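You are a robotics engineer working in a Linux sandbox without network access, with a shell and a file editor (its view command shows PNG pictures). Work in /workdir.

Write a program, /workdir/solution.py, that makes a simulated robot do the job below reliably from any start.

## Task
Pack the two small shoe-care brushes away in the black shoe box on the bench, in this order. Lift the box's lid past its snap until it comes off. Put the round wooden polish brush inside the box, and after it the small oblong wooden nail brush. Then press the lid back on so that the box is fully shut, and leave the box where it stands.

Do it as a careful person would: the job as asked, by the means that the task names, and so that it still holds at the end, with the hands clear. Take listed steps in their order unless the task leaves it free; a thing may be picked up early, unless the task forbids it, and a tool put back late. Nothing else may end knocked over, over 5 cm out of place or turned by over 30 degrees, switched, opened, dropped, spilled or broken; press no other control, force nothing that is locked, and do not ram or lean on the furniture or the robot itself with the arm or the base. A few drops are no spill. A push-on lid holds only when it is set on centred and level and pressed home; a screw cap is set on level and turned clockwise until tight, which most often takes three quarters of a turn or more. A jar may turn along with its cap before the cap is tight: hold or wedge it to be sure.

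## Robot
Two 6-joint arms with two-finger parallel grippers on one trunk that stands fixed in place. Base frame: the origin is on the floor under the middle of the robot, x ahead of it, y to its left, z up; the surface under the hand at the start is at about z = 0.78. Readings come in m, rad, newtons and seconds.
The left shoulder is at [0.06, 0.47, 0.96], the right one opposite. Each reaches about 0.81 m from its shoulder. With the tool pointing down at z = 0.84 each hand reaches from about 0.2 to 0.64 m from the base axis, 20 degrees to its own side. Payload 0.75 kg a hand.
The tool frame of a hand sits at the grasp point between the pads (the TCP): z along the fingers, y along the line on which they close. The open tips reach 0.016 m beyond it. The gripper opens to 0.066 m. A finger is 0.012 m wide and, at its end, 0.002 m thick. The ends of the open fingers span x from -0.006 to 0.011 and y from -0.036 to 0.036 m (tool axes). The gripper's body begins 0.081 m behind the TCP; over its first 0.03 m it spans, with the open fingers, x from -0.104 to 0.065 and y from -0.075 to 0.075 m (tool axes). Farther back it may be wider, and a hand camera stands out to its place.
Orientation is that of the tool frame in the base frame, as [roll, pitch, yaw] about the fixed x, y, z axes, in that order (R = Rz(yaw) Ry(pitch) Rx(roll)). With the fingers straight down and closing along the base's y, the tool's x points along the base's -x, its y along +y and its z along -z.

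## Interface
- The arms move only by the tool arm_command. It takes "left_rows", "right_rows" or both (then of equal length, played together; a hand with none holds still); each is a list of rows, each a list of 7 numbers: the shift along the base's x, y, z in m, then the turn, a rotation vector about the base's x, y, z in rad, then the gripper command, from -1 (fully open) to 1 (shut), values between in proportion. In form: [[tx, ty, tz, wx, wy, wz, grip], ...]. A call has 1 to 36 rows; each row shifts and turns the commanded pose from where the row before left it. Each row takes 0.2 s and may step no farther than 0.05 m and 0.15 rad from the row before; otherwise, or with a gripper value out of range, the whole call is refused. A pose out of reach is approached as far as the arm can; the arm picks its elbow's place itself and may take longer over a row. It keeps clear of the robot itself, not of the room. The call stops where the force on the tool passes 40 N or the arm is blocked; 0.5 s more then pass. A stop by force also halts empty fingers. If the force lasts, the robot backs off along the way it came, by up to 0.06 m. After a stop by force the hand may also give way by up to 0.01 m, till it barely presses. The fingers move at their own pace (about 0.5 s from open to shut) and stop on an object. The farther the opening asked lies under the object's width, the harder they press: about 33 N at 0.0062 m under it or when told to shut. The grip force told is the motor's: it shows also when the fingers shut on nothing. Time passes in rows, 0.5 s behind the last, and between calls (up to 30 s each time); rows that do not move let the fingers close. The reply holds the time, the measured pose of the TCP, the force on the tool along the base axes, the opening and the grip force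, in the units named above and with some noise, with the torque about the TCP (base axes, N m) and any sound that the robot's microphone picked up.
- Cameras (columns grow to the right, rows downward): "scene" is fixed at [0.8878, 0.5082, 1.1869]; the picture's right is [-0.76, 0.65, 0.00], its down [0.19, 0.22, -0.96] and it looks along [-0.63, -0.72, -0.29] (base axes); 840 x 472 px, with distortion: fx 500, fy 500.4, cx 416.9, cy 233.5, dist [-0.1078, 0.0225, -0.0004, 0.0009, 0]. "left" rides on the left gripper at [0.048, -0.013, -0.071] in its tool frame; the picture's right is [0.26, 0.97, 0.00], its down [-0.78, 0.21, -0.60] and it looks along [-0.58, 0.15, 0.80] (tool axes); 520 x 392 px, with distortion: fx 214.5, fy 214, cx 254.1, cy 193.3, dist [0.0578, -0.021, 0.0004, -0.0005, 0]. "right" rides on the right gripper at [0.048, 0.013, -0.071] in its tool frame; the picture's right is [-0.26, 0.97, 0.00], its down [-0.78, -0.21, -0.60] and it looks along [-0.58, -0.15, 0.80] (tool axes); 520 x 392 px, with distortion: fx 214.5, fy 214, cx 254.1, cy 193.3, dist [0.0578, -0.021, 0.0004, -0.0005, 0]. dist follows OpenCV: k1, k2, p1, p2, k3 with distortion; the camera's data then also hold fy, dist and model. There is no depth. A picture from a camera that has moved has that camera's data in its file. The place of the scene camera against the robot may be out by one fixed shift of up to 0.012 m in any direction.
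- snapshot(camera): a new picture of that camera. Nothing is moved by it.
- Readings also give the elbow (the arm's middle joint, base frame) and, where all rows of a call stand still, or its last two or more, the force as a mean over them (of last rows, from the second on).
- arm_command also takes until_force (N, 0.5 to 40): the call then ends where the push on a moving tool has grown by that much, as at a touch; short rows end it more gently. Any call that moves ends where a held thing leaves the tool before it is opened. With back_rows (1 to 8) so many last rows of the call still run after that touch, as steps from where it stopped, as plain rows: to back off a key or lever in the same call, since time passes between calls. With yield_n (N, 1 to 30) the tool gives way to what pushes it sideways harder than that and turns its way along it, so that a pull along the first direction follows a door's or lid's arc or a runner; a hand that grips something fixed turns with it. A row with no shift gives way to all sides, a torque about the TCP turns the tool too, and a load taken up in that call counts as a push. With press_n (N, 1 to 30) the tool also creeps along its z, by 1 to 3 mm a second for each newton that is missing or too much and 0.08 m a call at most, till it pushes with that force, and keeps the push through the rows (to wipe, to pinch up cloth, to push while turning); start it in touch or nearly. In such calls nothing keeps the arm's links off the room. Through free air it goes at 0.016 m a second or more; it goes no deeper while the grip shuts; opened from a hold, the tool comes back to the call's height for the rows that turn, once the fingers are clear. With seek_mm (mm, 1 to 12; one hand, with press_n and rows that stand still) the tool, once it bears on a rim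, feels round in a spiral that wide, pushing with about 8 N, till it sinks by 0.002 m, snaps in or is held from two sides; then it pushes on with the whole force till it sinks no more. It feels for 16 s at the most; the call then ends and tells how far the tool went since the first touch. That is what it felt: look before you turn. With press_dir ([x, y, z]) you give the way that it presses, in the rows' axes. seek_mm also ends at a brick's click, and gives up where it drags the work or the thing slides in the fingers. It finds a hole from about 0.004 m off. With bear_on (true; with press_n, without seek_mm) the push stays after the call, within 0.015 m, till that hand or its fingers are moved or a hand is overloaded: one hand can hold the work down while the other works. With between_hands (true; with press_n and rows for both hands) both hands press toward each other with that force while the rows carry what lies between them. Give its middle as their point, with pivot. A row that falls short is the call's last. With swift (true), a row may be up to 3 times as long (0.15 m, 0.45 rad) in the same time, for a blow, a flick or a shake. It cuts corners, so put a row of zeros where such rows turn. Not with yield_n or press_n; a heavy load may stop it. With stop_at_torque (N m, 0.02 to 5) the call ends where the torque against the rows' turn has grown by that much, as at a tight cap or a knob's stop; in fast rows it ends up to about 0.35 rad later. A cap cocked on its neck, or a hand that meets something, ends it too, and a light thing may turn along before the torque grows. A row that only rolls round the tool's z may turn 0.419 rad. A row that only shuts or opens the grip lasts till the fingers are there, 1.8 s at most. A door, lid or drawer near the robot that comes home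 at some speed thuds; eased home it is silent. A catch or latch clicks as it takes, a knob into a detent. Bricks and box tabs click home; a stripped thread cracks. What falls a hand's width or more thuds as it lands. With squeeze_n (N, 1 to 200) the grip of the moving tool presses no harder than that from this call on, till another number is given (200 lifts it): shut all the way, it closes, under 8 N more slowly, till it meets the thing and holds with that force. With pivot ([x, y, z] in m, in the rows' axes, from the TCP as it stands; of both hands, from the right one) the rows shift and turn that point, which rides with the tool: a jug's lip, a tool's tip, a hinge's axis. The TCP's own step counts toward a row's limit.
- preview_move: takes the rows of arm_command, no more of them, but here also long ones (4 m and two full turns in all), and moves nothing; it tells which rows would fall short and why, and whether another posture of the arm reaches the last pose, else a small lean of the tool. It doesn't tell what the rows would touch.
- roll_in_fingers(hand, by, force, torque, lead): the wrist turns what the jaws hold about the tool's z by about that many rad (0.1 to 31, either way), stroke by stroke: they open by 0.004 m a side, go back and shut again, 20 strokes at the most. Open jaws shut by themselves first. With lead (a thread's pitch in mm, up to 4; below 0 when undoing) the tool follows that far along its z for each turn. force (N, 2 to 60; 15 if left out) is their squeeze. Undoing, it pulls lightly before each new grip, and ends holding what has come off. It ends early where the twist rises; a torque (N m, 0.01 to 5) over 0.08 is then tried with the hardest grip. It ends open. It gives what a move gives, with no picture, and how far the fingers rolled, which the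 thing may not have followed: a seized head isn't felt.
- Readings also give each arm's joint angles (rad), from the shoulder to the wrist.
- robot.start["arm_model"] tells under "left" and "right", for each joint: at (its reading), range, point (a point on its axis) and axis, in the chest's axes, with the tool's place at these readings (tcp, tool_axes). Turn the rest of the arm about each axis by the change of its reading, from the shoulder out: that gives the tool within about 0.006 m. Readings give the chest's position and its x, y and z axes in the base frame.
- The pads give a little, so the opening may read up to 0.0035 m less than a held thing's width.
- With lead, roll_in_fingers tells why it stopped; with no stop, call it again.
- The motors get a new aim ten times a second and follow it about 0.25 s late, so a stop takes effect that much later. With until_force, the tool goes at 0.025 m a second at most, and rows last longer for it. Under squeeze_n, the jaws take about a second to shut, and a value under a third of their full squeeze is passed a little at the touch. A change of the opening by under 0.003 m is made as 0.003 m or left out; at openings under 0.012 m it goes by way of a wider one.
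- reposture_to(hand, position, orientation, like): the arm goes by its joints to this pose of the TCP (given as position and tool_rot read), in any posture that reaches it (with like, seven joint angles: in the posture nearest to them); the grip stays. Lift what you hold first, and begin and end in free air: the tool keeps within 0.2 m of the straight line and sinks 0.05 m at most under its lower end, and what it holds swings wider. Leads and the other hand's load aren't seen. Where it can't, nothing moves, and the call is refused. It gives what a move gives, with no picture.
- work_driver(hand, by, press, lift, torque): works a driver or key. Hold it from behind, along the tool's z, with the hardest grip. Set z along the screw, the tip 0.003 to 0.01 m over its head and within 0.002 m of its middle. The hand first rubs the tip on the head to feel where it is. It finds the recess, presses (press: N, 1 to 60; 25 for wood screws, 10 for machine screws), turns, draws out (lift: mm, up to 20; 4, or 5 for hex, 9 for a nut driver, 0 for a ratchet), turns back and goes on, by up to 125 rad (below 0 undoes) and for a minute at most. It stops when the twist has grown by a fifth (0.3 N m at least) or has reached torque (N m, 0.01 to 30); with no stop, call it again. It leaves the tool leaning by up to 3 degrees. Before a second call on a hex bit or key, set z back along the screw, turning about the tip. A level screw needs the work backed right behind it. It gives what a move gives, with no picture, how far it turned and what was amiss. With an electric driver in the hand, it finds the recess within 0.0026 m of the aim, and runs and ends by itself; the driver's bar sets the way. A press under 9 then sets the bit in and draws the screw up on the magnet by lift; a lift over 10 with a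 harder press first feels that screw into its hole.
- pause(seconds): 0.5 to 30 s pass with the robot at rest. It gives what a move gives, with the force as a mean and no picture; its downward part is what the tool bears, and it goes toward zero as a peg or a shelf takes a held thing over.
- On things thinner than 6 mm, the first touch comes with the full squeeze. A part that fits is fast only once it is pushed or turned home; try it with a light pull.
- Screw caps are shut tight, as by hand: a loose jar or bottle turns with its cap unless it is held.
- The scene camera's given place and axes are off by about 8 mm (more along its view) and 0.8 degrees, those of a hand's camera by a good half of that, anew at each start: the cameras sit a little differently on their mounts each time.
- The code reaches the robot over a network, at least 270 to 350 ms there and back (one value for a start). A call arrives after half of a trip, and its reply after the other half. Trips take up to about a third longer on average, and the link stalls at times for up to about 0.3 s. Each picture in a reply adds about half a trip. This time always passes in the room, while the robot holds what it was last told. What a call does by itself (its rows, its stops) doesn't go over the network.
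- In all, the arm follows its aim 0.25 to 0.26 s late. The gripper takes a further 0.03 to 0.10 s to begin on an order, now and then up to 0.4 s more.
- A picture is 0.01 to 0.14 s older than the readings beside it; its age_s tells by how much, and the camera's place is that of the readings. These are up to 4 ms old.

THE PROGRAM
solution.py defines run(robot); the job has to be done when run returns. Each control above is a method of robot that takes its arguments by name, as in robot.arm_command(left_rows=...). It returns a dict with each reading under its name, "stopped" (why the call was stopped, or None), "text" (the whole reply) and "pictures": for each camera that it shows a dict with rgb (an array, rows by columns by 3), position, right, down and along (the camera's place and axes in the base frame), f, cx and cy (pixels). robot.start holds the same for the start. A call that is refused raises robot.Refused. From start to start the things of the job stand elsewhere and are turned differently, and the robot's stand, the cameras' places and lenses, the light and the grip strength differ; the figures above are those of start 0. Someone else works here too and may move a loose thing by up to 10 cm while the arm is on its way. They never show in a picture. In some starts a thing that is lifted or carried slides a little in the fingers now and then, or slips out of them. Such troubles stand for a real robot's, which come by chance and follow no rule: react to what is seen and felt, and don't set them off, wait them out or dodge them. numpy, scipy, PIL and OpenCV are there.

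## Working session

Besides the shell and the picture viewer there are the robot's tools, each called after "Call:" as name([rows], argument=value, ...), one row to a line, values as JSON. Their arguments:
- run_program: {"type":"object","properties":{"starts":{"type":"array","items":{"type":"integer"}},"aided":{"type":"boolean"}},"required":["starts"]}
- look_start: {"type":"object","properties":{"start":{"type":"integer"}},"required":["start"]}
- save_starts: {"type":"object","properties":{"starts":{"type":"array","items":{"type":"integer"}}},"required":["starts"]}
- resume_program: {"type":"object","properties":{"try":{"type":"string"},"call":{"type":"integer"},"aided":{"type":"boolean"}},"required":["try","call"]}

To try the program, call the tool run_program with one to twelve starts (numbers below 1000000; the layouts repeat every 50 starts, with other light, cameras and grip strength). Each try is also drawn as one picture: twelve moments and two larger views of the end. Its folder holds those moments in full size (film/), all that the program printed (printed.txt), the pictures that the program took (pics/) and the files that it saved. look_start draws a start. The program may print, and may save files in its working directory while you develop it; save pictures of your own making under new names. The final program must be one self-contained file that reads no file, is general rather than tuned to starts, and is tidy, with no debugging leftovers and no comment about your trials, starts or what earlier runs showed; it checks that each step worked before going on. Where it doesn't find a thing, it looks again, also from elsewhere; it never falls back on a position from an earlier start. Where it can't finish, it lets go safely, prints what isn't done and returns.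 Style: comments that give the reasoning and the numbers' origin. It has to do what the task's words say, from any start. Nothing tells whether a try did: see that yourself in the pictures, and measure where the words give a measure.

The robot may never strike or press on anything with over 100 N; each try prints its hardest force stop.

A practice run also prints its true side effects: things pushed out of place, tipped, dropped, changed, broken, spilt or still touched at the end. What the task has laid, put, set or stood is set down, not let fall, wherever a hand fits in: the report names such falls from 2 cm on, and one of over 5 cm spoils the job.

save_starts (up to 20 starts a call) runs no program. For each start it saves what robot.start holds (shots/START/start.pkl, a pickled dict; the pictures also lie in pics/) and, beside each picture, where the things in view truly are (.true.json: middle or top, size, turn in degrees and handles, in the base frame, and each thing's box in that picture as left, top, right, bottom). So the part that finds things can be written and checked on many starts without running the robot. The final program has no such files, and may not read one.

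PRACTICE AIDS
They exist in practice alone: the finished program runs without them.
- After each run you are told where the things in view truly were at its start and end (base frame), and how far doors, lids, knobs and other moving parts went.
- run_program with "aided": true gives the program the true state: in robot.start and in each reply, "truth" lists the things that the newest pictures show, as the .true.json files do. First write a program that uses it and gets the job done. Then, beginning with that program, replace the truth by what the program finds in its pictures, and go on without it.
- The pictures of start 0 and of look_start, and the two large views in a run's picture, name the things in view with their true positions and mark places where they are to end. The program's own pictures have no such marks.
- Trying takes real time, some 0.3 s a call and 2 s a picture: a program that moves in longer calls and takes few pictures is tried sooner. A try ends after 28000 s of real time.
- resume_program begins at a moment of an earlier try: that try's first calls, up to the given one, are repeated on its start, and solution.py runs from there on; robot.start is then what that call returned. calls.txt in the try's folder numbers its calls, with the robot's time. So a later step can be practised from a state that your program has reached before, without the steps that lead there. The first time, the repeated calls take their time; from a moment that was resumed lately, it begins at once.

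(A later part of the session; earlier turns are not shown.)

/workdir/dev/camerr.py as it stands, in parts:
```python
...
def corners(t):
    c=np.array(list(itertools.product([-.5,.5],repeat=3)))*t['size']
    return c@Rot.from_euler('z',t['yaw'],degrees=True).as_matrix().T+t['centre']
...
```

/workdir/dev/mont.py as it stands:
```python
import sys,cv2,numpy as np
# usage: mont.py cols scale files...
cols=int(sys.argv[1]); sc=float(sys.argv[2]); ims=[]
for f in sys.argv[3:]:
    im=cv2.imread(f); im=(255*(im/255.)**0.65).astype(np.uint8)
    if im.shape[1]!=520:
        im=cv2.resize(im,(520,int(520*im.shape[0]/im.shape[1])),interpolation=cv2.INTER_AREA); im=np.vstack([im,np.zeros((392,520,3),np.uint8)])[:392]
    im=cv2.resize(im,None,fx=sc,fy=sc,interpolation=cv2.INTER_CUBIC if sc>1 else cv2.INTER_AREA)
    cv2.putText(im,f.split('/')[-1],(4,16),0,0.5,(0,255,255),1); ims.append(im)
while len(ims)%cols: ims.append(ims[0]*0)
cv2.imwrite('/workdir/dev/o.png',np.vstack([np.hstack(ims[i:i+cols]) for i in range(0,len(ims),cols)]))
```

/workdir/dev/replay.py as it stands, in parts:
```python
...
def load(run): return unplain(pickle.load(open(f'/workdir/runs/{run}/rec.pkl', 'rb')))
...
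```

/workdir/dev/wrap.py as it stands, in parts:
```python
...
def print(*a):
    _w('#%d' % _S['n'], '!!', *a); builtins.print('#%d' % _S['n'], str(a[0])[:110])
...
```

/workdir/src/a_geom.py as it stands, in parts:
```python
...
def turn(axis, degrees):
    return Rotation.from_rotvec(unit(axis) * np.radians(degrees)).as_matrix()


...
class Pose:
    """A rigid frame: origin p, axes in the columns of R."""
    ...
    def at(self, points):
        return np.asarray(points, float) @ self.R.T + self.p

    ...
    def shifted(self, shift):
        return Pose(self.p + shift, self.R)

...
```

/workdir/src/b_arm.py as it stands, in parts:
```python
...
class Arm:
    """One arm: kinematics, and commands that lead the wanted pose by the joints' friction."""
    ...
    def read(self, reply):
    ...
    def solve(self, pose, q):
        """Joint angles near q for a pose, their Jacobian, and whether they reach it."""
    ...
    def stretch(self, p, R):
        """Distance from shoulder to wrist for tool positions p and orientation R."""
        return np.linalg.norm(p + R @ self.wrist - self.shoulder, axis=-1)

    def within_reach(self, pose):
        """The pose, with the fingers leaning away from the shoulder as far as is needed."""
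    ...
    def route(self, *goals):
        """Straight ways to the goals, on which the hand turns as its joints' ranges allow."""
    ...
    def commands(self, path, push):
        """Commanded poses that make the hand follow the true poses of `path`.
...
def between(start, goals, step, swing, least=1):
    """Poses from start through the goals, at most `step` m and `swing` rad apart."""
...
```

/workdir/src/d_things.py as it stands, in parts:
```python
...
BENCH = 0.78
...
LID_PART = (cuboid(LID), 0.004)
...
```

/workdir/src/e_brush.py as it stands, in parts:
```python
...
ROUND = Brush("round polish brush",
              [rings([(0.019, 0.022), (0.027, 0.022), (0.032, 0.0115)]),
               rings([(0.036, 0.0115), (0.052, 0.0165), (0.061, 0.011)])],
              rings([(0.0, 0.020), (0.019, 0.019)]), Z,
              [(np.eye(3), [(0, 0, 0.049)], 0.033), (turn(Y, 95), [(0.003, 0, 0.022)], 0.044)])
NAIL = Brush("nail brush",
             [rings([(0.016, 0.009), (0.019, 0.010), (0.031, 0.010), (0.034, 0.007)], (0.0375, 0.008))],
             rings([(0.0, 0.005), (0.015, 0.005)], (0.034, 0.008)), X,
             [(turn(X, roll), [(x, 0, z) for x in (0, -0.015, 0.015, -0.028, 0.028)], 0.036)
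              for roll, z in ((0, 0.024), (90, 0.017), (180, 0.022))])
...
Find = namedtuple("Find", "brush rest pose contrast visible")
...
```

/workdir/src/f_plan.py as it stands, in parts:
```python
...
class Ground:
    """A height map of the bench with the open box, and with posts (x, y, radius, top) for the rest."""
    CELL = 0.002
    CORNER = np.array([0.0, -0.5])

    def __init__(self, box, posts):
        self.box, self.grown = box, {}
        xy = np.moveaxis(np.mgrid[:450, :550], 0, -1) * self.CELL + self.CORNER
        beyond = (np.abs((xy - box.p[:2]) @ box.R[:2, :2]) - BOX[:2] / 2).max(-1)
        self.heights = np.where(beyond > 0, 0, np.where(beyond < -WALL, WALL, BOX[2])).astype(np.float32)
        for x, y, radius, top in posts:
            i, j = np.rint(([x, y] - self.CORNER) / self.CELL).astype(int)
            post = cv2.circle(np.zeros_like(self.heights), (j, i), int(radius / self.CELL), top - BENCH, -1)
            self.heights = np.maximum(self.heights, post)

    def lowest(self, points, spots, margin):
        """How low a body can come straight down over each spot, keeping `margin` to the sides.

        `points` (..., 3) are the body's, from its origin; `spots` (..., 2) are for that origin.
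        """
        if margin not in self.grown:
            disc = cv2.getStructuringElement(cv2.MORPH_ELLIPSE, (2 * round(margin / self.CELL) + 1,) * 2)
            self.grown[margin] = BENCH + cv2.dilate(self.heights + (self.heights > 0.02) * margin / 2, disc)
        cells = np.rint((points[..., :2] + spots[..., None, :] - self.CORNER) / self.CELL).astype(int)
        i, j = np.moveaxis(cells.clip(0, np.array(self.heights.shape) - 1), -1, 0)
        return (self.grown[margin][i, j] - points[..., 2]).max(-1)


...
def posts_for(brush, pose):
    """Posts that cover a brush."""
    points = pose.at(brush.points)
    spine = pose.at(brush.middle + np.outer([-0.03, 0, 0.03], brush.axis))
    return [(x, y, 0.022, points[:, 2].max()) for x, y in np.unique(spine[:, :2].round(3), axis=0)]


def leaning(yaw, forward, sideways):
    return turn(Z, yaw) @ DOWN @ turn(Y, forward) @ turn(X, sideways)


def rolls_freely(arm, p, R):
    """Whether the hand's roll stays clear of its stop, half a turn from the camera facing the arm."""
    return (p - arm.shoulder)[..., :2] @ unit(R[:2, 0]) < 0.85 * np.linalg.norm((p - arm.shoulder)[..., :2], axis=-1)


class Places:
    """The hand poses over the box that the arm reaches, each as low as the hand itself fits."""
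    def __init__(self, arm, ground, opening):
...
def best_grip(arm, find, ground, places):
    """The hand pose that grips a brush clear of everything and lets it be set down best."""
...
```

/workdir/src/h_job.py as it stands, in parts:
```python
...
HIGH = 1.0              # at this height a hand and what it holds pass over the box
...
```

```bash
cd /workdir; cut -c1-210 runs/019_start1/log.txt | head -95
```

```text
#0    sight [123] [0.99] box [469. -46.] y1.7 dl [-3.  1.  3.] 0.4 dr [ 4.  2. -0.] 1.8 |  lid[460 -50 882 y-90 t0 864-900] box[460 -50 838 y-90 t0 780-896] round[542 164 811 y27 t0 780-842] nail[268 145 797 y2
#0    sight [124] [0.99] box [473. -41.] y2.0 dl [-0.  4.  3.] 0.6 dr [ 7.  5. -2.] 1.8 | 
#1 4s travel<find_box L[ 355  311 1007] F[ 2 -2  7] o66.1/0 R[ 351 -391 1013] F[-1  0  3] o66.1/0 | 
#3    mount [101] [0.62] [-0.2  0.4 -0.3  0.1  0.1 -0.1]
#3    mount [101] [0.59] [-0.7 -0.4 -0.   0.5 -0.1 -0. ]
#3    sight [144] [0.98] box [462. -46.] y0.9 dl [-4. -3. -0.] 1.1 dr [-2.  3.  5.] 1.5 | 
#4 12s travel<pry L[455 176 918] F[ 3 -2  6] o66.1/0 R[ 464 -274  872] F[ 5 -1  5] o66.1/0 | 
#6    sight [126] [0.81] box [460. -51.] y0.5 dl [6. 3. 1.] 1.2 dr [-8.  6. -4.] 2.0 | 
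#7 14s pry<open_box L[456 131 874] F[-14   9   4] o0.0/19 R[ 459 -232  858] F[ 5 -2  5] o30.1/0 | 
#9    sight [130] [0.8] box [460. -51.] y0.4 dl [ 1. -0. -1.] 0.3 dr [-0. -0.  2.] 0.2 | 
#10 17s pry<open_box L[458 118 862] F[-14  10   4] o0.0/19 R[ 461 -223  857] F[-16  -4   6] o30.1/0 |  lid[460 -51 882 y-90 t0 864-900] box[460 -51 838 y-90 t0 780-896]
#11 18s pry<open_box L[459 116 862] F[-8  8 -1] o0.0/19 R[ 461 -222  856] F[7 1 0] o30.1/0 |  lid[460 -53 882 y-90 t0 864-900] box[460 -53 838 y-90 t0 780-896]
#12 19s pry<open_box L[458 115 863] F[-1  3 -8] o0.0/19 R[ 460 -222  857] F[-12  -2   1] o30.1/0 | 
#13 20s pry<open_box R[ 463 -222  857] F[-5 -2 -2] o30.1/0 |  lid[460 -54 882 y-90 t0 864-900] box[460 -54 838 y-90 t0 780-896]
#14 23s pry<open_box L[460 111 858] F[-6 27  6] o0.0/19 R[ 465 -220  855] F[-13 -26   7] o30.1/0 |  lid[461 -54 882 y-88 t0 864-900] box[461 -54 838 y-88 t0 780-896]
#15 25s pry<open_box R[ 465 -219  863] F[  9 -22 -10] o30.1/0 |  lid[461 -54 882 y-88 t0 864-901]
#16 27s pry<open_box R[ 467 -219  866] F[-16 -24   6] o29.9/0 |  lid[462 -53 885 y-87 t1 864-906] box[462 -54 841 y-87 t1 780-902]
#17 30s pry<open_box R[ 472 -219  871] F[-15 -24   5] o29.9/0 |  lid[465 -52 890 y-86 t3 864-916] box[465 -54 845 y-86 t3 780-911]
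#18 >> ['heard: pop']
#18 32s pry<open_box R[ 476 -218  872] F[-18 -25   7] o29.9/0 |  lid[470 -49 893 y-86 t4 863-922] box[468 -53 848 y-87 t4 780-916]
#19 34s pry<open_box R[ 474 -220  857] F[ 20 -22 -10] o30.1/0 |  lid[471 -51 881 y-88 t0 864-899] box[471 -54 838 y-87 t0 780-896]
#20 36s draw_back<pry L[456 122 855] F[ 17 -10  -8] o0.0/18 R[ 477 -230  860] F[-16  -1   6] o30.1/0 |  lid[473 -54 881 y-86 t0 864-899] box[473 -55 838 y-87 t0 780-896]
#21 37s draw_back<pry L[453 170 855] F[15 -8 -9] o0.0/19 R[ 493 -276  862] F[-18   1   6] o30.1/0 | 
#22 42s travel<find_lid L[ 356   20 1080] F[-17  27 -16] o65.5/0 R[ 465 -289  908] F[ 0 -1  6] o66.1/0 | 
#24    sight [67, 74] [0.94 0.86] box [474. -51.] y3.7 lid/seat [-3. -2.  7.] [ 0.1 -0.1  0.8] dl [-3.  1.  3.] 0.2 dr [-3.  1.  3.] 0.4 | 
#25 45s take_lid<open_box R[ 485 -238  884] F[-15  -2   7] o66.1/0 | 
#26 46s take_lid<open_box R[ 484 -238  885] F[-15  -2   6] o66.1/0 | 
#27 47s take_lid<open_box R[ 487 -238  884] F[-5  0 -8] o66.1/0 | 
#28 48s take_lid<open_box R[ 486 -239  886] F[ 16   3 -10] o66.1/0 | 
#29    sight [68] [0.92] box [473. -51.] y4.0 dr [ 0.  2. -5.] 1.4 | 
#30 50s take_lid<open_box R[ 485 -223  885] F[-3 -2 -8] o66.1/0 | 
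#31 51s take_lid<open_box R[ 483 -223  886] F[-3  0 -8] o66.1/0 | 
#32 52s take_lid<open_box R[ 485 -224  887] F[-8  1 -1] o66.1/0 | 
#33 53s take_lid<open_box R[ 486 -224  888] F[-3 -1  4] o66.1/0 | 
#34 55s take_lid<open_box R[ 485 -216  886] F[ 2 -1  3] o66.1/0 | 
#36    sight [121] [0.79] box [471. -53.] y4.1 dl [-1. -1. -2.] 0.2 dr [ 1. -1. -1.] 0.3 | 
#37 58s take_lid<open_box R[ 485 -217  885] F[-4 -2  6] o34.9/24 |  lid[473 -52 882 y-86 t0 864-900] box[473 -53 838 y-87 t0 780-896]
#38 60s take_lid<open_box R[ 484 -217  952] F[ 1  3 -9] o34.9/24 |  lid[471 -53 958 y-86 t3 932-983] box[472 -52 838 y-86 t0 780-896]
#40    sight [47, 74] [0.89 0.76] box [471. -52.] y4.3 lid/seat [-1. -0. 78.] [2.4 1.7 0.1] dl [ 1.  1. -1.] 0.2 dr [-0.  0.  1.] 0.2 |  lid[471 -53 958 y-86 t3 932-984]
#41 67s open_box R[ 487 -529  944] F[-18  12   2] o34.9/24 |  lid[472 -367 936 y-87 t1 915-958]
#42 70s travel<search L[ 250  201 1048] F[  9 -14   6] o65.5/0 |  lid[472 -368 936 y-87 t1 914-958]
#43    sight [31, 0] [1. 0.] box [471. -52.] y4.2 lid/seat [ -20. -312.   61.] [-0.5  1.  -0.2] dl [-1.  0. -0.] 0.3 | 
#43    brushes  nail0 [266. 143.] c0.82 v1.00 roun0 [543. 166.] c0.58 v1.00
#44 74s travel<search L[525 175 962] F[ 4 -2  6] o65.5/0 |  lid[472 -369 936 y-87 t1 914-958]
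#45    sight [28, 0] [1. 0.] box [472. -52.] y4.2 lid/seat [ -20. -313.   61.] [-0.5  1.  -0.2] dl [ 2.  2. -1.] 0.2 | 
#45    brushes  roun0 [539. 165.] c0.64 v1.00
#46 79s travel<pick L[535 162 899] F[ 18 -11   3] o65.5/0 |  lid[472 -369 935 y-87 t1 913-957]
#47    sight [73, 10] [1.   0.83] box [473. -53.] y4.3 lid/seat [ -21. -314.   49.] [-3.7  1.3 -0.4] dl [1. 0. 2.] 0.7 | 
#47    brushes  roun0 [541. 164.] c0.66 v1.00
#48 81s pick<pack L[541 161 884] F[ 6 -3  6] o65.5/0 | 
#49 82s pick<pack L[541 159 879] F[ 6 -3  6] o65.5/0 | 
#50 83s pick<pack L[540 164 876] F[-10   5   2] o65.5/0 | 
#51 84s pick<pack L[541 160 877] F[-22  12   0] o65.5/0 | 
#52    sight [63, 1] [0.97 0.14] box [473. -53.] y4.2 lid/seat [ -19. -314.   57.] [-1.1  1.1 -0.6] dl [ 0. -0. -0.] 0.1 | 
#52    brushes  roun0 [541. 165.] c0.60 v1.00
#53 87s pick<pack L[543 161 839] F[ 5 -4  6] o56.5/0 | 
#54 88s pick<pack L[540 162 836] F[-2  2  4] o56.5/0 | 
#55 90s pick<pack L[542 163 836] F[-23  14   2] o56.5/0 | 
#56    sight [33, 0] [0.79 0.  ] box [473. -53.] y4.2 lid/seat [ -21. -314.   57.] [-1.1  1.3 -0.2] dl [-0. -0.  0.] 0.1 |  lid[472 -370 935 y-87 t1 913-957]
#56    brushes  roun0 [542. 165.] c0.51 v0.92
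#57 92s pick<pack L[544 162 836] F[-9  6  3] o29.2/24 |  lid[472 -370 934 y-87 t1 912-956] round[542 164 811 y26 t0 780-842]
#58 94s pick<pack L[543 163 870] F[ -3   1 -10] o29.2/24 |  round[542 165 845 y26 t1 814-876]
#59 97s travel<put L[461   5 986] F[-5  8  1] o29.2/24 |  round[461 4 960 y33 t9 926-995]
#60    sight [40, 4] [1.   0.57] box [473. -53.] y4.1 lid/seat [ -19. -314.   58.] [-0.7  1.1 -0.3] dl [1. 2. 1.] 0.3 |  round[462 4 960 y33 t9 926-995]
#61 100s put<pack L[458   6 986] F[-20  24  -9] o29.2/24 |  round[457 4 960 y33 t8 926-993]
#62    sight [39, 3] [1.   0.43] box [473. -53.] y4.1 lid/seat [ -20. -314.   57.] [-0.9  1.2 -0.2] dl [-0.  1.  0.] 0.1 | 
#63 104s put<pack L[457   4 857] F[ 6 -6  5] o29.2/24 |  lid[472 -370 934 y-87 t1 911-956] round[455 5 830 y32 t1 799-862]
#64 106s put<pack L[460   6 842] F[ 4 -6  5] o29.2/24 |  round[457 6 816 y32 t1 784-847]
#65 108s put<pack L[460   6 842] F[-4  4  0] o43.0/0 |  lid[471 -370 933 y-87 t1 911-956] round[457 6 815 y32 t0 784-846]
#66 >> ['stops so far: 1, the hardest at 40 N', 'stopped in row 10 (left hand): the force on the tool passed its limit at 40 N (the readings are from after the stop); the commanded pose is now the measured one'
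#66 111s put<pack L[461   5 967] F[-13  16  -4] o43.0/0 |  lid[471 -370 933 y-87 t1 911-955]
#66 !! Setback: stopped in row 10 (left hand): the force on the tool passed its limit at 40 N (the readings are from after the stop); the commanded pose is now the measured one
#67 >> ['stops so far: 1, the hardest at 40 N']
#67 113s pack L[461   5 967] F[-16  17  -2] o63.2/0 | 
#68 >> ['stops so far: 2, the hardest at 40 N', 'stopped in row 2 (left hand): the force on the tool passed its limit at 40 N (the readings are from after the stop); the commanded pose is now the measured one']
#68 114s pack L[464   2 986] F[ 3 -4  7] o63.2/0 |  lid[471 -370 933 y-87 t1 910-955]
#68 !! Setback: stopped in row 2 (left hand): the force on the tool passed its limit at 40 N (the readings are from after the stop); the commanded pose is now the measured one
#69 >> ['stops so far: 2, the hardest at 40 N']
#69 118s travel<search L[ 255  199 1046] F[ 10 -13   4] o66.1/0 | 
#70    sight [30, 0] [1. 0.] box [473. -53.] y4.1 lid/seat [ -20. -314.   56.] [-0.9  1.4 -0.1] dl [-1. -1.  0.] 0.2 | 
#70    brushes  nail0 [266. 143.] c0.85 v1.00
#71 >> ['stops so far: 2, the hardest at 40 N']
#71 121s travel<search L[256 158 970] F[ 2 -1  7] o66.1/0 |  lid[471 -369 932 y-87 t1 910-955]
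#72    sight [63, 19] [0.97 1.  ] box [474. -52.] y4.0 lid/seat [ -20. -315.   54.] [-1.4  1.3  0.1] dl [ 3. -3. -1.] 0.2 | 
#72    brushes  nail0 [267. 142.] c0.87 v1.00
#73 >> ['stops so far: 2, the hardest at 40 N']
#73 125s travel<search L[ 327  289 1043] F[ 1  0 -9] o66.1/0 | 
#74    sight [15, 0] [1. 0.] box [474. -52.] y4.0 lid/seat [ -20. -315.   55.] [-1.   1.4  0. ] dl [-1.  0. -1.] 0.3 | 
#74    brushes  nail0 [275. 132.] c0.84 v0.50
#75 >> ['stops so far: 2, the hardest at 40 N']
#75 128s travel<search L[ 334  111 1036] F[-12  17  -9] o66.1/0 |  lid[471 -369 932 y-87 t1 909-955]
#76    sight [58, 0] [1. 0.] box [474. -52.] y3.9 lid/seat [ -20. -315.   55.] [-1.1  1.4  0. ] dl [-0.  1.  3.] 0.5 | 
#76    brushes  nail0 [267. 146.] c0.92 v0.50 roun1 [211. 387.] c0.71 v0.58
#77 >> ['stops so far: 2, the hardest at 40 N']
#77 133s travel<search L[193 397 970] F[-3  0  9] o66.1/0 |  lid[471 -369 932 y-87 t2 909-955]
```

```bash
cd /workdir; cut -c1-210 runs/019_start0/log.txt | sed -n 28,70p
```

```text
#26 44s take_lid<open_box R[ 517 -297  886] F[-15   0   6] o66.0/0 | 
#27    sight [71] [0.95] box [ 511. -110.] y2.1 dr [-0.  1. -6.] 1.2 | 
#28 46s take_lid<open_box R[ 518 -284  883] F[ 0 -2 -9] o66.0/0 | 
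#29 48s take_lid<open_box R[ 518 -284  886] F[ 19  -1 -10] o66.0/0 | 
#30 49s take_lid<open_box R[ 517 -274  886] F[10 -2 -9] o66.0/0 |  lid[520 -103 881 y-87 t0 864-899] box[519 -104 838 y-87 t0 780-896]
#32    sight [118] [0.81] box [ 510. -109.] y2.0 dl [-1. -1. -3.] 0.3 dr [-0. -0. -1.] 0.3 |  lid[520 -102 881 y-87 t0 864-899] box[519 -103 838 y-87 t0 780-896]
#33 52s take_lid<open_box R[ 517 -273  886] F[ 6 -2 -2] o34.8/33 |  lid[519 -100 882 y-87 t0 864-900] box[519 -100 838 y-87 t0 780-896]
#34 55s take_lid<open_box R[ 516 -272  955] F[  8   1 -10] o34.8/34 |  lid[519 -99 960 y-87 t3 934-986] box[519 -99 838 y-87 t0 780-896]
#36    sight [39, 77] [0.93 0.79] box [ 510. -107.] y2.2 lid/seat [-3.  0. 83.] [3.  2.3 1. ] dl [ 1.  1. -0.] 0.2 dr [-1.  1.  1.] 0.2 | 
#37 61s open_box R[ 509 -583  947] F[-19  15   2] o34.8/33 |  lid[515 -412 938 y-88 t1 916-960]
#38 64s travel<search L[ 253  198 1052] F[  8 -12   3] o66.0/0 |  lid[515 -413 938 y-88 t2 916-961]
#39    sight [15, 0] [0.94 0.  ] box [ 510. -107.] y2.2 lid/seat [ -19. -310.   66.] [ 0.   0.3 -0.1] dl [-0. -0. -0.] 0.0 | 
#39    brushes  nail0 [474. 128.] c0.86 v1.00 roun0 [572. 138.] c0.56 v1.00
#40 68s travel<search L[554 146 958] F[ 8 -5  8] o66.0/0 |  lid[515 -413 938 y-88 t2 915-961]
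#41    sight [27, 0] [1. 0.] box [ 510. -107.] y2.2 lid/seat [ -19. -311.   66.] [ 0.   0.2 -0.1] dl [ 2.  2. -1.] 0.3 | 
#41    brushes  roun0 [566. 139.] c0.66 v1.00 roun1 [471. 103.] c0.86 v0.25
#42 >> ['left hand out of reach, approached as far as the arm can: row 20 (row 20: the arm is stretched; short by 0.001 m and 0.122 rad)']
#42 75s travel<pick L[554 147 993] F[-11   2   0] o66.0/0 |  lid[515 -414 938 y-88 t2 915-960]
#42 !! Setback: a pose was out of reach
#43 78s travel<search L[ 254  199 1053] F[ 10 -12   4] o66.0/0 |  lid[515 -414 937 y-88 t2 915-960]
#44    sight [13, 0] [0.93 0.  ] box [ 510. -107.] y2.1 lid/seat [ -19. -311.   65.] [0.  0.3 0. ] dl [-0. -1.  0.] 0.2 | 
#44    brushes  nail1 [256. 150.] c0.50 v1.00 nail0 [474. 127.] c0.86 v1.00 roun0 [571. 138.] c0.56 v1.00
#45 82s travel<search L[552 143 963] F[-22  12  -5] o66.0/0 |  lid[515 -414 937 y-88 t2 914-960]
#46    sight [29, 0] [1. 0.] box [ 510. -107.] y2.2 lid/seat [ -19. -311.   65.] [ 0.   0.3 -0. ] dl [1. 1. 0.] 0.1 | 
#46    brushes  roun0 [567. 139.] c0.66 v1.00 roun0 [480. 102.] c0.81 v0.34
#47 >> ['stops so far: 1, the hardest at 40 N', 'stopped in row 3 (left hand): the force on the tool passed its limit at 40 N (the readings are from after the stop); the commanded pose is now the measured one']
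#47 86s travel<pick L[553 143 975] F[-29  19 -10] o66.0/0 | 
#47 !! Setback: stopped in row 3 (left hand): the force on the tool passed its limit at 40 N (the readings are from after the stop); the commanded pose is now the measured one
#48 >> ['stops so far: 1, the hardest at 40 N']
#48 88s travel<search L[ 251  202 1041] F[  9 -12   3] o66.0/0 |  lid[515 -414 937 y-88 t2 914-959]
#49    sight [12, 0] [0.92 0.  ] box [ 510. -107.] y2.2 lid/seat [ -19. -311.   64.] [ 0.   0.3 -0. ] dl [-1.  0. -0.] 0.2 | 
#49    brushes  nail0 [474. 127.] c0.86 v1.00 roun0 [569. 139.] c0.52 v1.00
#50 >> ['stops so far: 1, the hardest at 40 N']
#50 93s travel<search L[553 150 963] F[-29  18  -8] o66.0/0 |  lid[514 -414 936 y-88 t2 913-959]
#51    sight [27, 0] [1. 0.] box [ 510. -107.] y2.2 lid/seat [ -19. -311.   64.] [ 0.   0.5 -0.1] dl [ 1.  1. -0.] 0.1 | 
#51    brushes  roun0 [566. 139.] c0.66 v1.00 roun0 [480. 103.] c0.78 v0.28
#52 >> ['left hand out of reach, approached as far as the arm can: row 31 (row 31: joint 2 at its end (1 is at the shoulder); short by 0.002 m and 0.052 rad)', 'stops so far: 1, the hardest at 40 N']
#52 102s travel<pick L[561 147 996] F[-10   3   5] o66.0/0 | 
#52 !! Setback: a pose was out of reach
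#53 >> ['stops so far: 1, the hardest at 40 N']
#53 107s travel<search L[ 248  201 1046] F[ 10 -13   7] o66.0/0 | 
#54    sight [12, 0] [1. 0.] box [ 510. -107.] y2.2 lid/seat [ -19. -312.   64.] [-0.1  0.5 -0.1] dl [ 0. -1.  0.] 0.1 | 
#54    brushes  nail0 [474. 127.] c0.86 v1.00 roun0 [570. 138.] c0.55 v1.00
```

```bash
cd /workdir; grep -n "lid\[" runs/019_start12/log.txt | sed -e 's/ sight.*lid\/seat/ S/' -e 's/ dl .*|/ |/' | cut -c1-190 | sed -n 8,48p; ls runs/019_start12 | head -8; ls runs/019_start12 | grep right
```

```text
20:#19 34s pry<open_box R[ 465 -222  855] F[ 18 -23 -11] o29.9/0 |  lid[470 -50 881 y-88 t0 864-899] box[470 -53 838 y-88 t0 780-896]
21:#20 35s draw_back<pry L[453 122 856] F[14 -7 -7] o0.0/24 R[ 468 -231  855] F[-14  -1   7] o29.9/0 |  lid[470 -50 881 y-87 t0 864-899] box[470 -52 838 y-87 t0 780-896]
31:#31 51s take_lid<open_box R[ 472 -214  888] F[-13  -3   7] o66.0/0 |  lid[470 -46 881 y-87 t0 864-899] box[470 -47 838 y-87 t0 780-896]
33:#34 54s take_lid<open_box R[ 474 -214  886] F[-4 -2  5] o34.8/29 |  lid[470 -43 882 y-87 t0 864-900] box[470 -44 838 y-87 t0 780-896]
34:#35 57s take_lid<open_box R[ 473 -214  954] F[ 8  2 -9] o34.8/30 |  lid[469 -42 958 y-87 t3 933-984] box[469 -43 838 y-87 t0 780-896]
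35:#37    S [-2. -1. 83.] [3.5 2.5 0.9] |  lid[469 -42 960 y-87 t3 933-986]
36:#38 63s open_box R[ 467 -525  950] F[-13  10   3] o34.6/30 |  lid[465 -355 930 y-88 t5 895-965] box[469 -44 838 y-87 t0 780-896]
37:#39 66s travel<search L[ 248  197 1051] F[  8 -12   5] o66.0/0 |  lid[466 -356 930 y-88 t5 895-965]
40:#41 70s travel<search L[608 170 951] F[-15   8  -1] o66.0/0 |  lid[466 -357 930 y-88 t5 895-965]
46:#45 77s pick<pack L[622 151 876] F[ 4 -1  6] o66.0/0 |  lid[466 -357 930 y-88 t5 895-964]
54:#52 85s pick<pack L[621 151 838] F[-13   6   3] o56.9/0 |  lid[466 -357 929 y-88 t5 895-964]
59:#56 93s travel<put L[473 -56 990] F[-20  20  -5] o28.6/30 |  lid[466 -357 929 y-88 t5 895-963] round[482 -53 967 y-121 t7 934-1001]
66:#63 106s put<pack L[476 -67 981] F[ 4 -4 -6] o42.4/0 |  lid[466 -357 929 y-88 t5 895-962]
72:#68 116s travel<search L[283 214 970] F[ 0 -1  5] o66.0/0 |  lid[466 -357 928 y-88 t5 895-962]
75:#70 122s travel<pick L[302 198 893] F[1 0 6] o66.0/0 |  lid[466 -357 928 y-88 t5 895-961]
84:#77 130s pick<pack L[302 204 810] F[-1  0  6] o60.1/0 |  lid[465 -357 928 y-88 t5 895-961]
98:#90 154s put<pack L[461   5 831] F[0 0 1] o48.9/0 |  lid[465 -357 928 y-88 t5 895-960] round[481 -65 815 y-123 t0 784-846]
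101:#93 163s set_lid_on<close_box R[ 472 -236  941] F[-11  -2   5] o34.3/28 |  lid[467 -63 937 y-88 t3 913-961]
102:#95    S [ -3. -19.  58.] [-0.1 -0.7 -0.4] |  lid[468 -63 936 y-88 t3 911-960]
104:#96 167s set_lid_on<close_box R[ 469 -231  931] F[1 0 1] o0.0/23 |  lid[457 -48 912 y-85 t12 861-964] round[481 -64 815 y-123 t0 784-846]
115:#107 180s take_lid<close_box R[ 466 -215  902] F[ 14   0 -11] o0.0/24 |  lid[460 -43 897 y-87 t10 862-932] box[469 -43 838 y-87 t0 780-896]
116:#109    S [-14.  -8.  31.] [ 6.1 -9.5  1.1] |  lid[460 -42 897 y-87 t10 862-932] round[480 -64 815 y-123 t0 784-846] nail[468 17 801 y150 t0 784-818]
118:#111 185s let_lid_go<take_lid R[ 465 -215  902] F[ 5  0 -8] o50.4/0 |  lid[458 -42 897 y-87 t10 861-932] box[469 -42 838 y-87 t0 780-896] round[480 -63 815 y-123 t0 784-846]
132:#126 203s take_lid<close_box R[ 463 -208  902] F[-7 -2  8] o34.8/30 |  lid[459 -40 897 y-87 t10 861-933] box[469 -40 838 y-87 t0 780-896] round[479 -61 815 y-123 t0 784-846] nail[468 20 
133:#127 206s take_lid<close_box R[ 464 -208  967] F[  0   1 -11] o34.8/30 |  lid[461 -40 970 y-88 t10 927-1012] box[469 -39 838 y-87 t0 780-896] round[479 -60 815 y-123 t0 784-846] nail[468
134:#129    S [-8.  2. 93.] [ 2.6 -8.7 -0.4] |  lid[461 -40 971 y-88 t10 928-1013]
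135:#130 208s travel<set_lid_on L[ 362   33 1078] F[-15  21 -11] o66.0/0 |  lid[461 -41 972 y-88 t10 929-1014]
136:#131 210s set_lid_on<close_box R[ 473 -232  939] F[-13   1   4] o34.8/30 |  lid[468 -64 942 y-87 t3 915-968]
137:#133    S [  0. -23.  61.] [ 2.5  1.3 -0.5] |  lid[468 -64 941 y-87 t3 915-967]
138:#134 213s set_lid_on<close_box R[ 468 -223  928] F[3 0 4] o34.8/30 |  lid[461 -55 945 y-87 t9 897-992]
139:#135 214s set_lid_on<close_box R[ 467 -224  928] F[  4   1 -10] o34.8/30 |  lid[459 -56 943 y-87 t9 897-990]
140:#136 215s set_lid_on<close_box R[ 470 -225  929] F[  4   0 -10] o34.8/30 |  lid[463 -57 944 y-87 t9 898-991]
141:#137 216s set_lid_on<close_box R[ 468 -224  931] F[  9   1 -10] o34.8/30 |  lid[461 -56 947 y-87 t9 900-994]
142:#139    S [ -8. -15.  69.] [ 6.4 -5.7  0.1] |  lid[460 -56 948 y-87 t9 900-996]
143:#140 219s set_lid_on<close_box R[ 468 -223  908] F[-12  -4   6] o34.8/30 |  lid[463 -55 922 y-87 t9 876-968]
144:#141 220s set_lid_on<close_box R[ 473 -223  907] F[-14   0   6] o34.8/30 |  lid[468 -55 921 y-87 t8 876-965] box[469 -40 838 y-87 t0 780-896]
145:#142 223s set_lid_on<close_box R[ 474 -224  894] F[-11   0   7] o34.8/30 |  lid[468 -56 906 y-87 t6 870-942] box[468 -40 838 y-87 t0 780-896] nail[468 20 801 y150 t0 784-818]
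146:#143 224s set_lid_on<close_box R[ 474 -212  894] F[-10  -3   6] o34.8/30 |  lid[468 -44 906 y-87 t6 870-941]
147:#144 227s set_lid_on<close_box R[ 473 -211  887] F[12  0 -8] o34.8/30 |  lid[468 -42 897 y-87 t6 863-932] nail[468 21 801 y150 t0 784-818]
148:#145 229s set_lid_on<close_box R[ 472 -210  886] F[ 13   0 -10] o50.4/0 |  lid[468 -41 897 y-87 t6 863-932] box[468 -39 838 y-87 t0 780-896]
165:#163    S [-0. -1. 19.] [ 5.3  0.7 -0.1] |  lid[468 -39 883 y-87 t0 865-901]
calls.txt
film
film.png
log.txt
pics
printed.txt
rec.pkl
solution.py
v000_2_right.jpg
v003_4_right.jpg
v006_6_right.jpg
v009_8_right.jpg
v024_10_right.jpg
v029_11_right.jpg
v033_13_right.jpg
v037_15_right.jpg
v095_41_right.jpg
v099_43_right.jpg
v102_44_right.jpg
v109_46_right.jpg
v116_48_right.jpg
v119_49_right.jpg
v125_51_right.jpg
v129_53_right.jpg
v133_55_right.jpg
v139_57_right.jpg
v150_59_right.jpg
v153_61_right.jpg
v153_63_right.jpg
v158_64_right.jpg
v163_66_right.jpg
v167_68_right.jpg
v171_70_right.jpg
v175_72_right.jpg
v186_74_right.jpg
v199_76_right.jpg
```

```bash
cd /workdir
cat dev/p2.py dev/env.py; ls shots | tr '\n' ' '
```

```text
exec(open('/workdir/dev/env.py').read())
def desc(h):
    z=h.R[:,2]; return '%s lean%2.0f'%(np.round(h.p,3),np.degrees(np.arccos(-z[2])))
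for i in [int(a) for a in sys.argv[1:]]:
    T={t['name']:t for c in ['scene','left','right'] for t in json.load(open(f'shots/{i}/pics/000_{c}.true.json'))['things']}
    arm=Arm('left',pickle.load(open(f'shots/{i}/start.pkl','rb'))); b=T['shoe box']; box=Pose([*b['centre'][:2],BENCH])
    F={B:Find(B,B.rests[0],Pose([*T[B.name]['centre'][:2],BENCH],turn(Z,T[B.name]['yaw'])),1,1) for B in (ROUND,NAIL)}
    posts=posts_for(NAIL,F[NAIL].pose); t=time.time()
    for B in (ROUND,NAIL):
        g=Ground(box,posts); P=Places(arm,g,.048); t1=time.time(); h=best_grip(arm,F[B],g,P)
        if h is None: print(i,B.name,'NONE'); continue
        held=h.inverse()*F[B].pose; c,pl=P.best(B,held); bp=pl*held
        print(i,np.round(box.p[:2],2),B.name[:5],'grip',desc(h),'off %.3f'%np.linalg.norm((h.at(PAD)-F[B].pose.p)[:2]),'place',desc(box.inverse()*pl),'fall %.3f gap %.3f tilt %.0f'%(bp.at(B.middle)[2]-.783-B.middle[2],bp.at(B.points)[:,2].min()-.783,np.degrees(np.arccos(min(1,bp.R[2,2])))),'%.1f %.1fs'%(t1-t,time.time()-t1)); t=time.time()
        posts=posts_for(B,Pose([*bp.p[:2],.783]))
import glob,pickle,json,sys,time
exec(''.join(open(f).read() for f in sorted(glob.glob('/workdir/src/*.py'))))
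np.set_printoptions(precision=3,suppress=True,linewidth=200)
def show(ims,cols,sc=1,path='/workdir/dev/o.png'):
    h=max(i.shape[0] for i in ims); w=max(i.shape[1] for i in ims)
    ims=[np.pad(i,((0,h-i.shape[0]),(0,w-i.shape[1]),(0,0))) for i in ims]
    while len(ims)%cols: ims.append(ims[0]*0)
    o=np.vstack([np.hstack(ims[i:i+cols]) for i in range(0,len(ims),cols)])
    cv2.imwrite(path,cv2.resize(o,None,fx=sc,fy=sc,interpolation=cv2.INTER_AREA if sc<1 else cv2.INTER_CUBIC))
def bgr(rgb,g=0.7,text=''):
    im=np.ascontiguousarray((255*(np.clip(rgb,0,255)[...,::-1]/255.)**g).astype(np.uint8))
    cv2.putText(im,text,(4,14),0,0.5,(0,255,255),1); return im
def dotsat(im,uv,c=(0,255,0),r=1):
    for u in uv: cv2.circle(im,(int(round(u[0]*4)),int(round(u[1]*4))),int(r*4),c,-1,cv2.LINE_AA,2)
0 1 10 11 12 13 14 15 16 17 18 19 2 3 4 5 6 7 8 9 
```

```bash
cd /workdir; python3 - <<'E'
import re
s=open('src/f_plan.py').read()
s=s.replace('''    """A height map of the bench with the open box, and with posts (x, y, radius, top) for the rest."""''','''    """A height map of the bench with the box and its lid, and posts (x, y, radius, top) for the rest."""''')
s=s.replace('''    def __init__(self, box, posts):
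        self.box, self.grown = box, {}''','''    def __init__(self, box, lid, posts):
        self.box, self.grown = box, {}''')
s=s.replace('''        for x, y, radius, top in posts:
            i, j''','''        corners = (box * lid).at(LID_PART[0])
        outline = cv2.convexHull(np.rint((corners[:, :2] - self.CORNER) / self.CELL)[:, ::-1].astype(np.int32))
        cv2.fillConvexPoly(self.heights, outline, corners[:, 2].max() - BENCH)
        for x, y, radius, top in posts:
            i, j''')
open('src/f_plan.py','w').write(s)
s=open('dev/p2.py').read()
s=s.replace("Ground(box,posts)","Ground(box,lid,posts)").replace("for i in [int(a) for a in sys.argv[1:]]:","""def guided(y0):
    th=np.degrees(np.arcsin(.033/(y0+.1555))); R=turn(X,th)
    return Pose(np.array([0,y0,.116])-R@[0,.1595,-.018],R)
lid=guided(float(sys.argv[1]))
for i in [int(a) for a in sys.argv[2:]]:""")
open('dev/p2.py','w').write(s)
E
(python3 dev/p2.py 0.025 1 12 3 2 4 7 0 5 14 10 > /tmp/a.txt &  python3 dev/p2.py -0.1 1 12 3 2 4 7 0 5 14 10 > /tmp/b.txt; wait); cat /tmp/a.txt; echo; cut -c1-200 /tmp/b.txt | awk '{print $1,$2,$3,$4,$5,$(NF-7),$(NF-6),$(NF-5),$(NF-4),$(NF-3),$(NF-2)}'
```

```text
1 [ 0.46 -0.05] round grip [0.542 0.161 0.837] lean10 off 0.000 place [-0.01  0.12  0.06] lean10 fall 0.000 gap 0.000 tilt 0 0.8 0.1s
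1 [ 0.46 -0.05] nail  grip [0.246 0.136 0.811] lean 0 off 0.028 place [0.02  0.07  0.067] lean20 fall 0.026 gap 0.014 tilt 20 0.9 0.4s
12 [ 0.46 -0.05] round grip [0.626 0.158 0.837] lean30 off 0.000 place [0.02  0.05  0.062] lean20 fall 0.003 gap -0.000 tilt 10 0.8 0.1s
12 [ 0.46 -0.05] nail  grip [0.294 0.202 0.811] lean 0 off 0.015 place [-0.01   0.12   0.034] lean 0 fall 0.000 gap 0.000 tilt 0 0.9 0.4s
3 [ 0.46 -0.1 ] round grip [0.605 0.107 0.834] lean23 off 0.000 place [0.04  0.09  0.058] lean25 fall 0.001 gap -0.000 tilt 3 0.6 0.1s
3 [ 0.46 -0.1 ] nail  grip [0.361 0.221 0.812] lean20 off 0.028 place [-0.03   0.12   0.054] lean 0 fall 0.011 gap -0.001 tilt 20 0.6 0.3s
2 [ 0.46 -0.1 ] round grip [0.578 0.188 0.835] lean10 off 0.000 place [-0.01   0.1    0.058] lean10 fall 0.000 gap 0.000 tilt 0 0.5 0.1s
2 [ 0.46 -0.1 ] nail  grip [0.333 0.196 0.809] lean20 off 0.028 place [0.03  0.06  0.075] lean25 fall 0.025 gap 0.002 tilt 43 0.5 0.4s
4 [ 0.46 -0.05] round grip [0.646 0.196 0.837] lean30 off 0.000 place [0.02  0.05  0.062] lean20 fall 0.003 gap -0.000 tilt 10 0.8 0.1s
4 [ 0.46 -0.05] nail  grip [0.435 0.302 0.811] lean 0 off 0.015 place [-0.01   0.12   0.034] lean 0 fall 0.000 gap 0.000 tilt 0 0.7 0.3s
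7 [ 0.46 -0.05] round grip [0.569 0.31  0.836] lean 0 off 0.000 place [0.    0.11  0.059] lean 0 fall 0.000 gap 0.000 tilt 0 0.8 0.2s
7 [ 0.46 -0.05] nail  grip [0.415 0.267 0.812] lean10 off 0.015 place [0.    0.08  0.062] lean10 fall 0.028 gap 0.028 tilt 0 0.8 0.2s
0 [ 0.51 -0.1 ] round grip [0.573 0.146 0.837] lean20 off 0.000 place [-0.03   0.1    0.068] lean20 fall 0.008 gap 0.008 tilt 0 0.3 0.1s
0 [ 0.51 -0.1 ] nail  grip [0.462 0.159 0.812] lean20 off 0.028 place [0.04  0.09  0.074] lean33 fall 0.025 gap 0.000 tilt 52 0.3 0.1s
5 [ 0.51 -0.1 ] round grip [0.587 0.233 0.837] lean20 off 0.000 place [-0.03   0.1    0.068] lean20 fall 0.008 gap 0.008 tilt 0 0.3 0.1s
5 [ 0.51 -0.1 ] nail  grip [0.317 0.224 0.812] lean20 off 0.028 place [0.04  0.09  0.073] lean33 fall 0.024 gap -0.001 tilt 52 0.3 0.2s
14 [ 0.51 -0.15] round grip [0.602 0.065 0.833] lean32 off 0.000 place [-0.01   0.09   0.083] lean33 fall 0.027 gap 0.026 tilt 3 0.2 0.1s
14 [ 0.51 -0.15] nail  grip [0.544 0.165 0.812] lean30 off 0.028 place [-0.04   0.1    0.092] lean30 fall 0.040 gap 0.015 tilt 60 0.2 0.2s
10 [ 0.46 -0.1 ] round grip [0.567 0.217 0.835] lean10 off 0.000 place [-0.01   0.1    0.058] lean10 fall 0.000 gap 0.000 tilt 0 0.6 0.1s
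10 [ 0.46 -0.1 ] nail  grip [0.468 0.12  0.812] lean32 off 0.028 place [0.05  0.08  0.074] lean25 fall 0.023 gap -0.001 tilt 50 0.6 0.1s

1 [ 0.46 -0.05] round fall 0.000 gap 0.000 tilt 0
1 [ 0.46 -0.05] nail fall 0.000 gap 0.000 tilt 0
12 [ 0.46 -0.05] round fall 0.000 gap 0.000 tilt 0
12 [ 0.46 -0.05] nail fall 0.005 gap 0.005 tilt 0
3 [ 0.46 -0.1 ] fall 0.000 gap 0.000 tilt 0
3 [ 0.46 -0.1 ] fall 0.008 gap 0.008 tilt 0
2 [ 0.46 -0.1 ] fall 0.000 gap 0.000 tilt 0
2 [ 0.46 -0.1 ] fall 0.008 gap 0.008 tilt 0
4 [ 0.46 -0.05] round fall 0.000 gap 0.000 tilt 0
4 [ 0.46 -0.05] nail fall 0.005 gap 0.005 tilt 0
7 [ 0.46 -0.05] round fall 0.000 gap 0.000 tilt 0
7 [ 0.46 -0.05] nail fall 0.000 gap 0.000 tilt 0
0 [ 0.51 -0.1 ] fall 0.008 gap 0.008 tilt 0
0 [ 0.51 -0.1 ] fall 0.024 gap -0.001 tilt 52
5 [ 0.51 -0.1 ] fall 0.008 gap 0.008 tilt 0
5 [ 0.51 -0.1 ] fall 0.024 gap -0.001 tilt 52
14 [ 0.51 -0.15] round fall 0.027 gap 0.026 tilt 3
14 [ 0.51 -0.15] nail fall 0.035 gap 0.009 tilt 62
10 [ 0.46 -0.1 ] fall 0.000 gap 0.000 tilt 0
10 [ 0.46 -0.1 ] fall 0.008 gap 0.006 tilt 10
```

```bash
cd /workdir; cat > dev/t1.py <<'E'
exec(open('/workdir/dev/replay.py').read())
R=load('019_start0'); r=[x for x in R if x['n']==41][0]
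st=pickle.load(open('shots/0/start.pkl','rb')); arm=Arm('left',st)
print(arm.limits)
rd=r['arms']['left'][0]; q,J,ok=arm.solve(rd,arm.q); print(q,ok)
arm.q,arm.reading,arm.command,arm.J,arm.offset=q,rd,rd,J,r['offsets']['left']; print('off',np.degrees(arm.offset), J@arm.offset)
box=r['box']; F=Find(ROUND,ROUND.rests[0],Pose([.566,.139,BENCH]),1,1)
far=Pose([0,-.4,.1])
g=Ground(box,far,posts_for(NAIL,Pose([.474,.128,BENCH]))); P=Places(arm,Ground(box,far,[]),.045); h=best_grip(arm,F,g,P).shifted(.08*Z)
print(h.p,h.R[:,2],arm.stretch(h.p,h.R))
ends=[p.shifted(Z*max(HIGH-p.p[2],0)) for p in (arm.pose,h)]
path=between(arm.pose,arm.route(*ends,h),.04,.14)
C=arm.commands(path,np.zeros(3))
for p,c in zip(path,C):
    q,J,ok=arm.solve(c,q); print(p.p,p.R[:,2],'%.3f %.3f'%(arm.stretch(p.p,p.R),arm.stretch(c.p,c.R)),q,ok)
E
python3 dev/t1.py
```

```text
[[-3.054 -1.815  0.035 -3.054 -1.833 -3.054]
 [ 3.054  1.222  3.107  3.054  2.199  3.054]]
[ 0.562  0.834  0.622  0.003  1.52  -0.027] True
off [ 0.77  -0.306 -0.215  0.658  0.922  1.056] [-0.008 -0.007  0.004 -0.008  0.014  0.003]
[0.567 0.138 0.917] [ 0.262 -0.22  -0.94 ] 0.557278859759885
[0.554 0.146 0.979] [ 0.154 -0.117 -0.981] 0.593 0.593 [ 0.562  0.784  0.606  0.003  1.53  -0.025] True
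[0.554 0.146 1.   ] [ 0.183 -0.136 -0.974] 0.594 0.594 [ 0.561  0.758  0.59   0.004  1.538 -0.022] True
[0.561 0.142 1.   ] [ 0.224 -0.177 -0.958] 0.589 0.588 [ 0.554  0.724  0.679  0.022  1.427 -0.095] True
[0.567 0.138 1.   ] [ 0.262 -0.22  -0.94 ] 0.584 0.583 [ 0.548  0.697  0.741  0.04   1.335 -0.161] True
[0.567 0.138 0.972] [ 0.262 -0.22  -0.94 ] 0.574 0.573 [ 0.548  0.684  0.857  0.041  1.232 -0.166] True
[0.567 0.138 0.945] [ 0.262 -0.22  -0.94 ] 0.565 0.564 [ 0.548  0.719  0.945  0.043  1.142 -0.17 ] True
[0.567 0.138 0.917] [ 0.262 -0.22  -0.94 ] 0.557 0.556 [ 0.548  0.738  1.012  0.045  1.06  -0.175] True
```

```bash
cd /workdir; cat >> dev/t1.py <<'E'
print()
for yaw in range(0,360,20):
  for fw in (-20,20):
    R=leaning(yaw,fw,0); h=Pose([.567,.138,.917],R)
    if arm.stretch(h.p-.03*Z,R)>.59 or not rolls_freely(arm,h.p,R): continue
    ends=[p.shifted(Z*max(HIGH-p.p[2],0)) for p in (arm.pose,h)]
    print(yaw,fw,*[arm.solve(arm.within_reach(e),arm.q)[::2] for e in ends[1:]], max(np.degrees(np.arccos(-p.R[2,2])) for p in arm.route(*ends,h)).round())
E
python3 dev/t1.py | tail -22
```

```text
[[-3.054 -1.815  0.035 -3.054 -1.833 -3.054]
 [ 3.054  1.222  3.107  3.054  2.199  3.054]]
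[ 0.562  0.834  0.622  0.003  1.52  -0.027] True
off [ 0.77  -0.306 -0.215  0.658  0.922  1.056] [-0.008 -0.007  0.004 -0.008  0.014  0.003]
[0.567 0.138 0.917] [ 0.262 -0.22  -0.94 ] 0.557278859759885
[0.554 0.146 0.979] [ 0.154 -0.117 -0.981] 0.593 0.593 [ 0.562  0.784  0.606  0.003  1.53  -0.025] True
[0.554 0.146 1.   ] [ 0.183 -0.136 -0.974] 0.594 0.594 [ 0.561  0.758  0.59   0.004  1.538 -0.022] True
[0.561 0.142 1.   ] [ 0.224 -0.177 -0.958] 0.589 0.588 [ 0.554  0.724  0.679  0.022  1.427 -0.095] True
[0.567 0.138 1.   ] [ 0.262 -0.22  -0.94 ] 0.584 0.583 [ 0.548  0.697  0.741  0.04   1.335 -0.161] True
[0.567 0.138 0.972] [ 0.262 -0.22  -0.94 ] 0.574 0.573 [ 0.548  0.684  0.857  0.041  1.232 -0.166] True
[0.567 0.138 0.945] [ 0.262 -0.22  -0.94 ] 0.565 0.564 [ 0.548  0.719  0.945  0.043  1.142 -0.17 ] True
[0.567 0.138 0.917] [ 0.262 -0.22  -0.94 ] 0.557 0.556 [ 0.548  0.738  1.012  0.045  1.06  -0.175] True

0 -20 (array([ 0.648,  0.783,  0.597, -0.209,  1.472,  0.637]), True) 20.0
20 -20 (array([ 0.677,  0.783,  0.613, -0.302,  1.465,  1.002]), True) 24.0
100 20 (array([0.49 , 0.788, 0.599, 0.277, 1.474, 2.255]), True) 119.0
180 20 (array([ 0.648,  0.782,  0.601, -0.21 ,  1.469, -2.504]), True) 160.0
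200 20 (array([ 0.678,  0.782,  0.615, -0.304,  1.463, -2.139]), True) 143.0
280 -20 (array([ 0.49 ,  0.789,  0.596,  0.275,  1.476, -0.886]), True) 23.0
300 -20 (array([ 0.523,  0.764,  0.632,  0.173,  1.443, -0.52 ]), True) 20.0
320 -20 (array([ 0.565,  0.711,  0.729,  0.046,  1.357, -0.136]), True) 20.0
340 -20 (array([ 0.609,  0.721,  0.711, -0.089,  1.373,  0.262]), True) 20.0
```

```bash
cd /workdir; ls runs/019_start12 | grep -E "left|brush" | sed -n 1,60p | tr '\n' ' '; python3 dev/mont.py 3 0.8 $(ls runs/019_start12/v0{57,59,81,83,85}*left.jpg runs/019_start12/v095*left.jpg runs/019_start1/v0{60,76}*left.jpg runs/019_start1/v076*brush.jpg 2>/dev/null)
```

```text
v000_1_left.jpg v003_3_left.jpg v006_5_left.jpg v009_7_left.jpg v024_9_left.jpg v033_12_left.jpg v037_14_left.jpg v040_16_left.jpg v040_17_brush.jpg v042_18_left.jpg v042_19_brush.jpg v044_20_left.jpg v044_21_brush.jpg v049_22_left.jpg v049_23_brush.jpg v053_24_left.jpg v053_25_brush.jpg v057_26_left.jpg v059_27_left.jpg v067_28_left.jpg v067_29_brush.jpg v069_30_left.jpg v069_31_brush.jpg v071_32_left.jpg v071_33_brush.jpg v076_34_left.jpg v076_35_brush.jpg v079_36_left.jpg v079_37_brush.jpg v083_38_left.jpg v087_39_left.jpg v095_40_left.jpg v099_42_left.jpg v109_45_left.jpg v116_47_left.jpg v125_50_left.jpg v129_52_left.jpg v133_54_left.jpg v139_56_left.jpg v150_58_left.jpg v153_60_left.jpg v153_62_left.jpg v163_65_left.jpg v167_67_left.jpg v171_69_left.jpg v175_71_left.jpg v186_73_left.jpg v199_75_left.jpg 
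```

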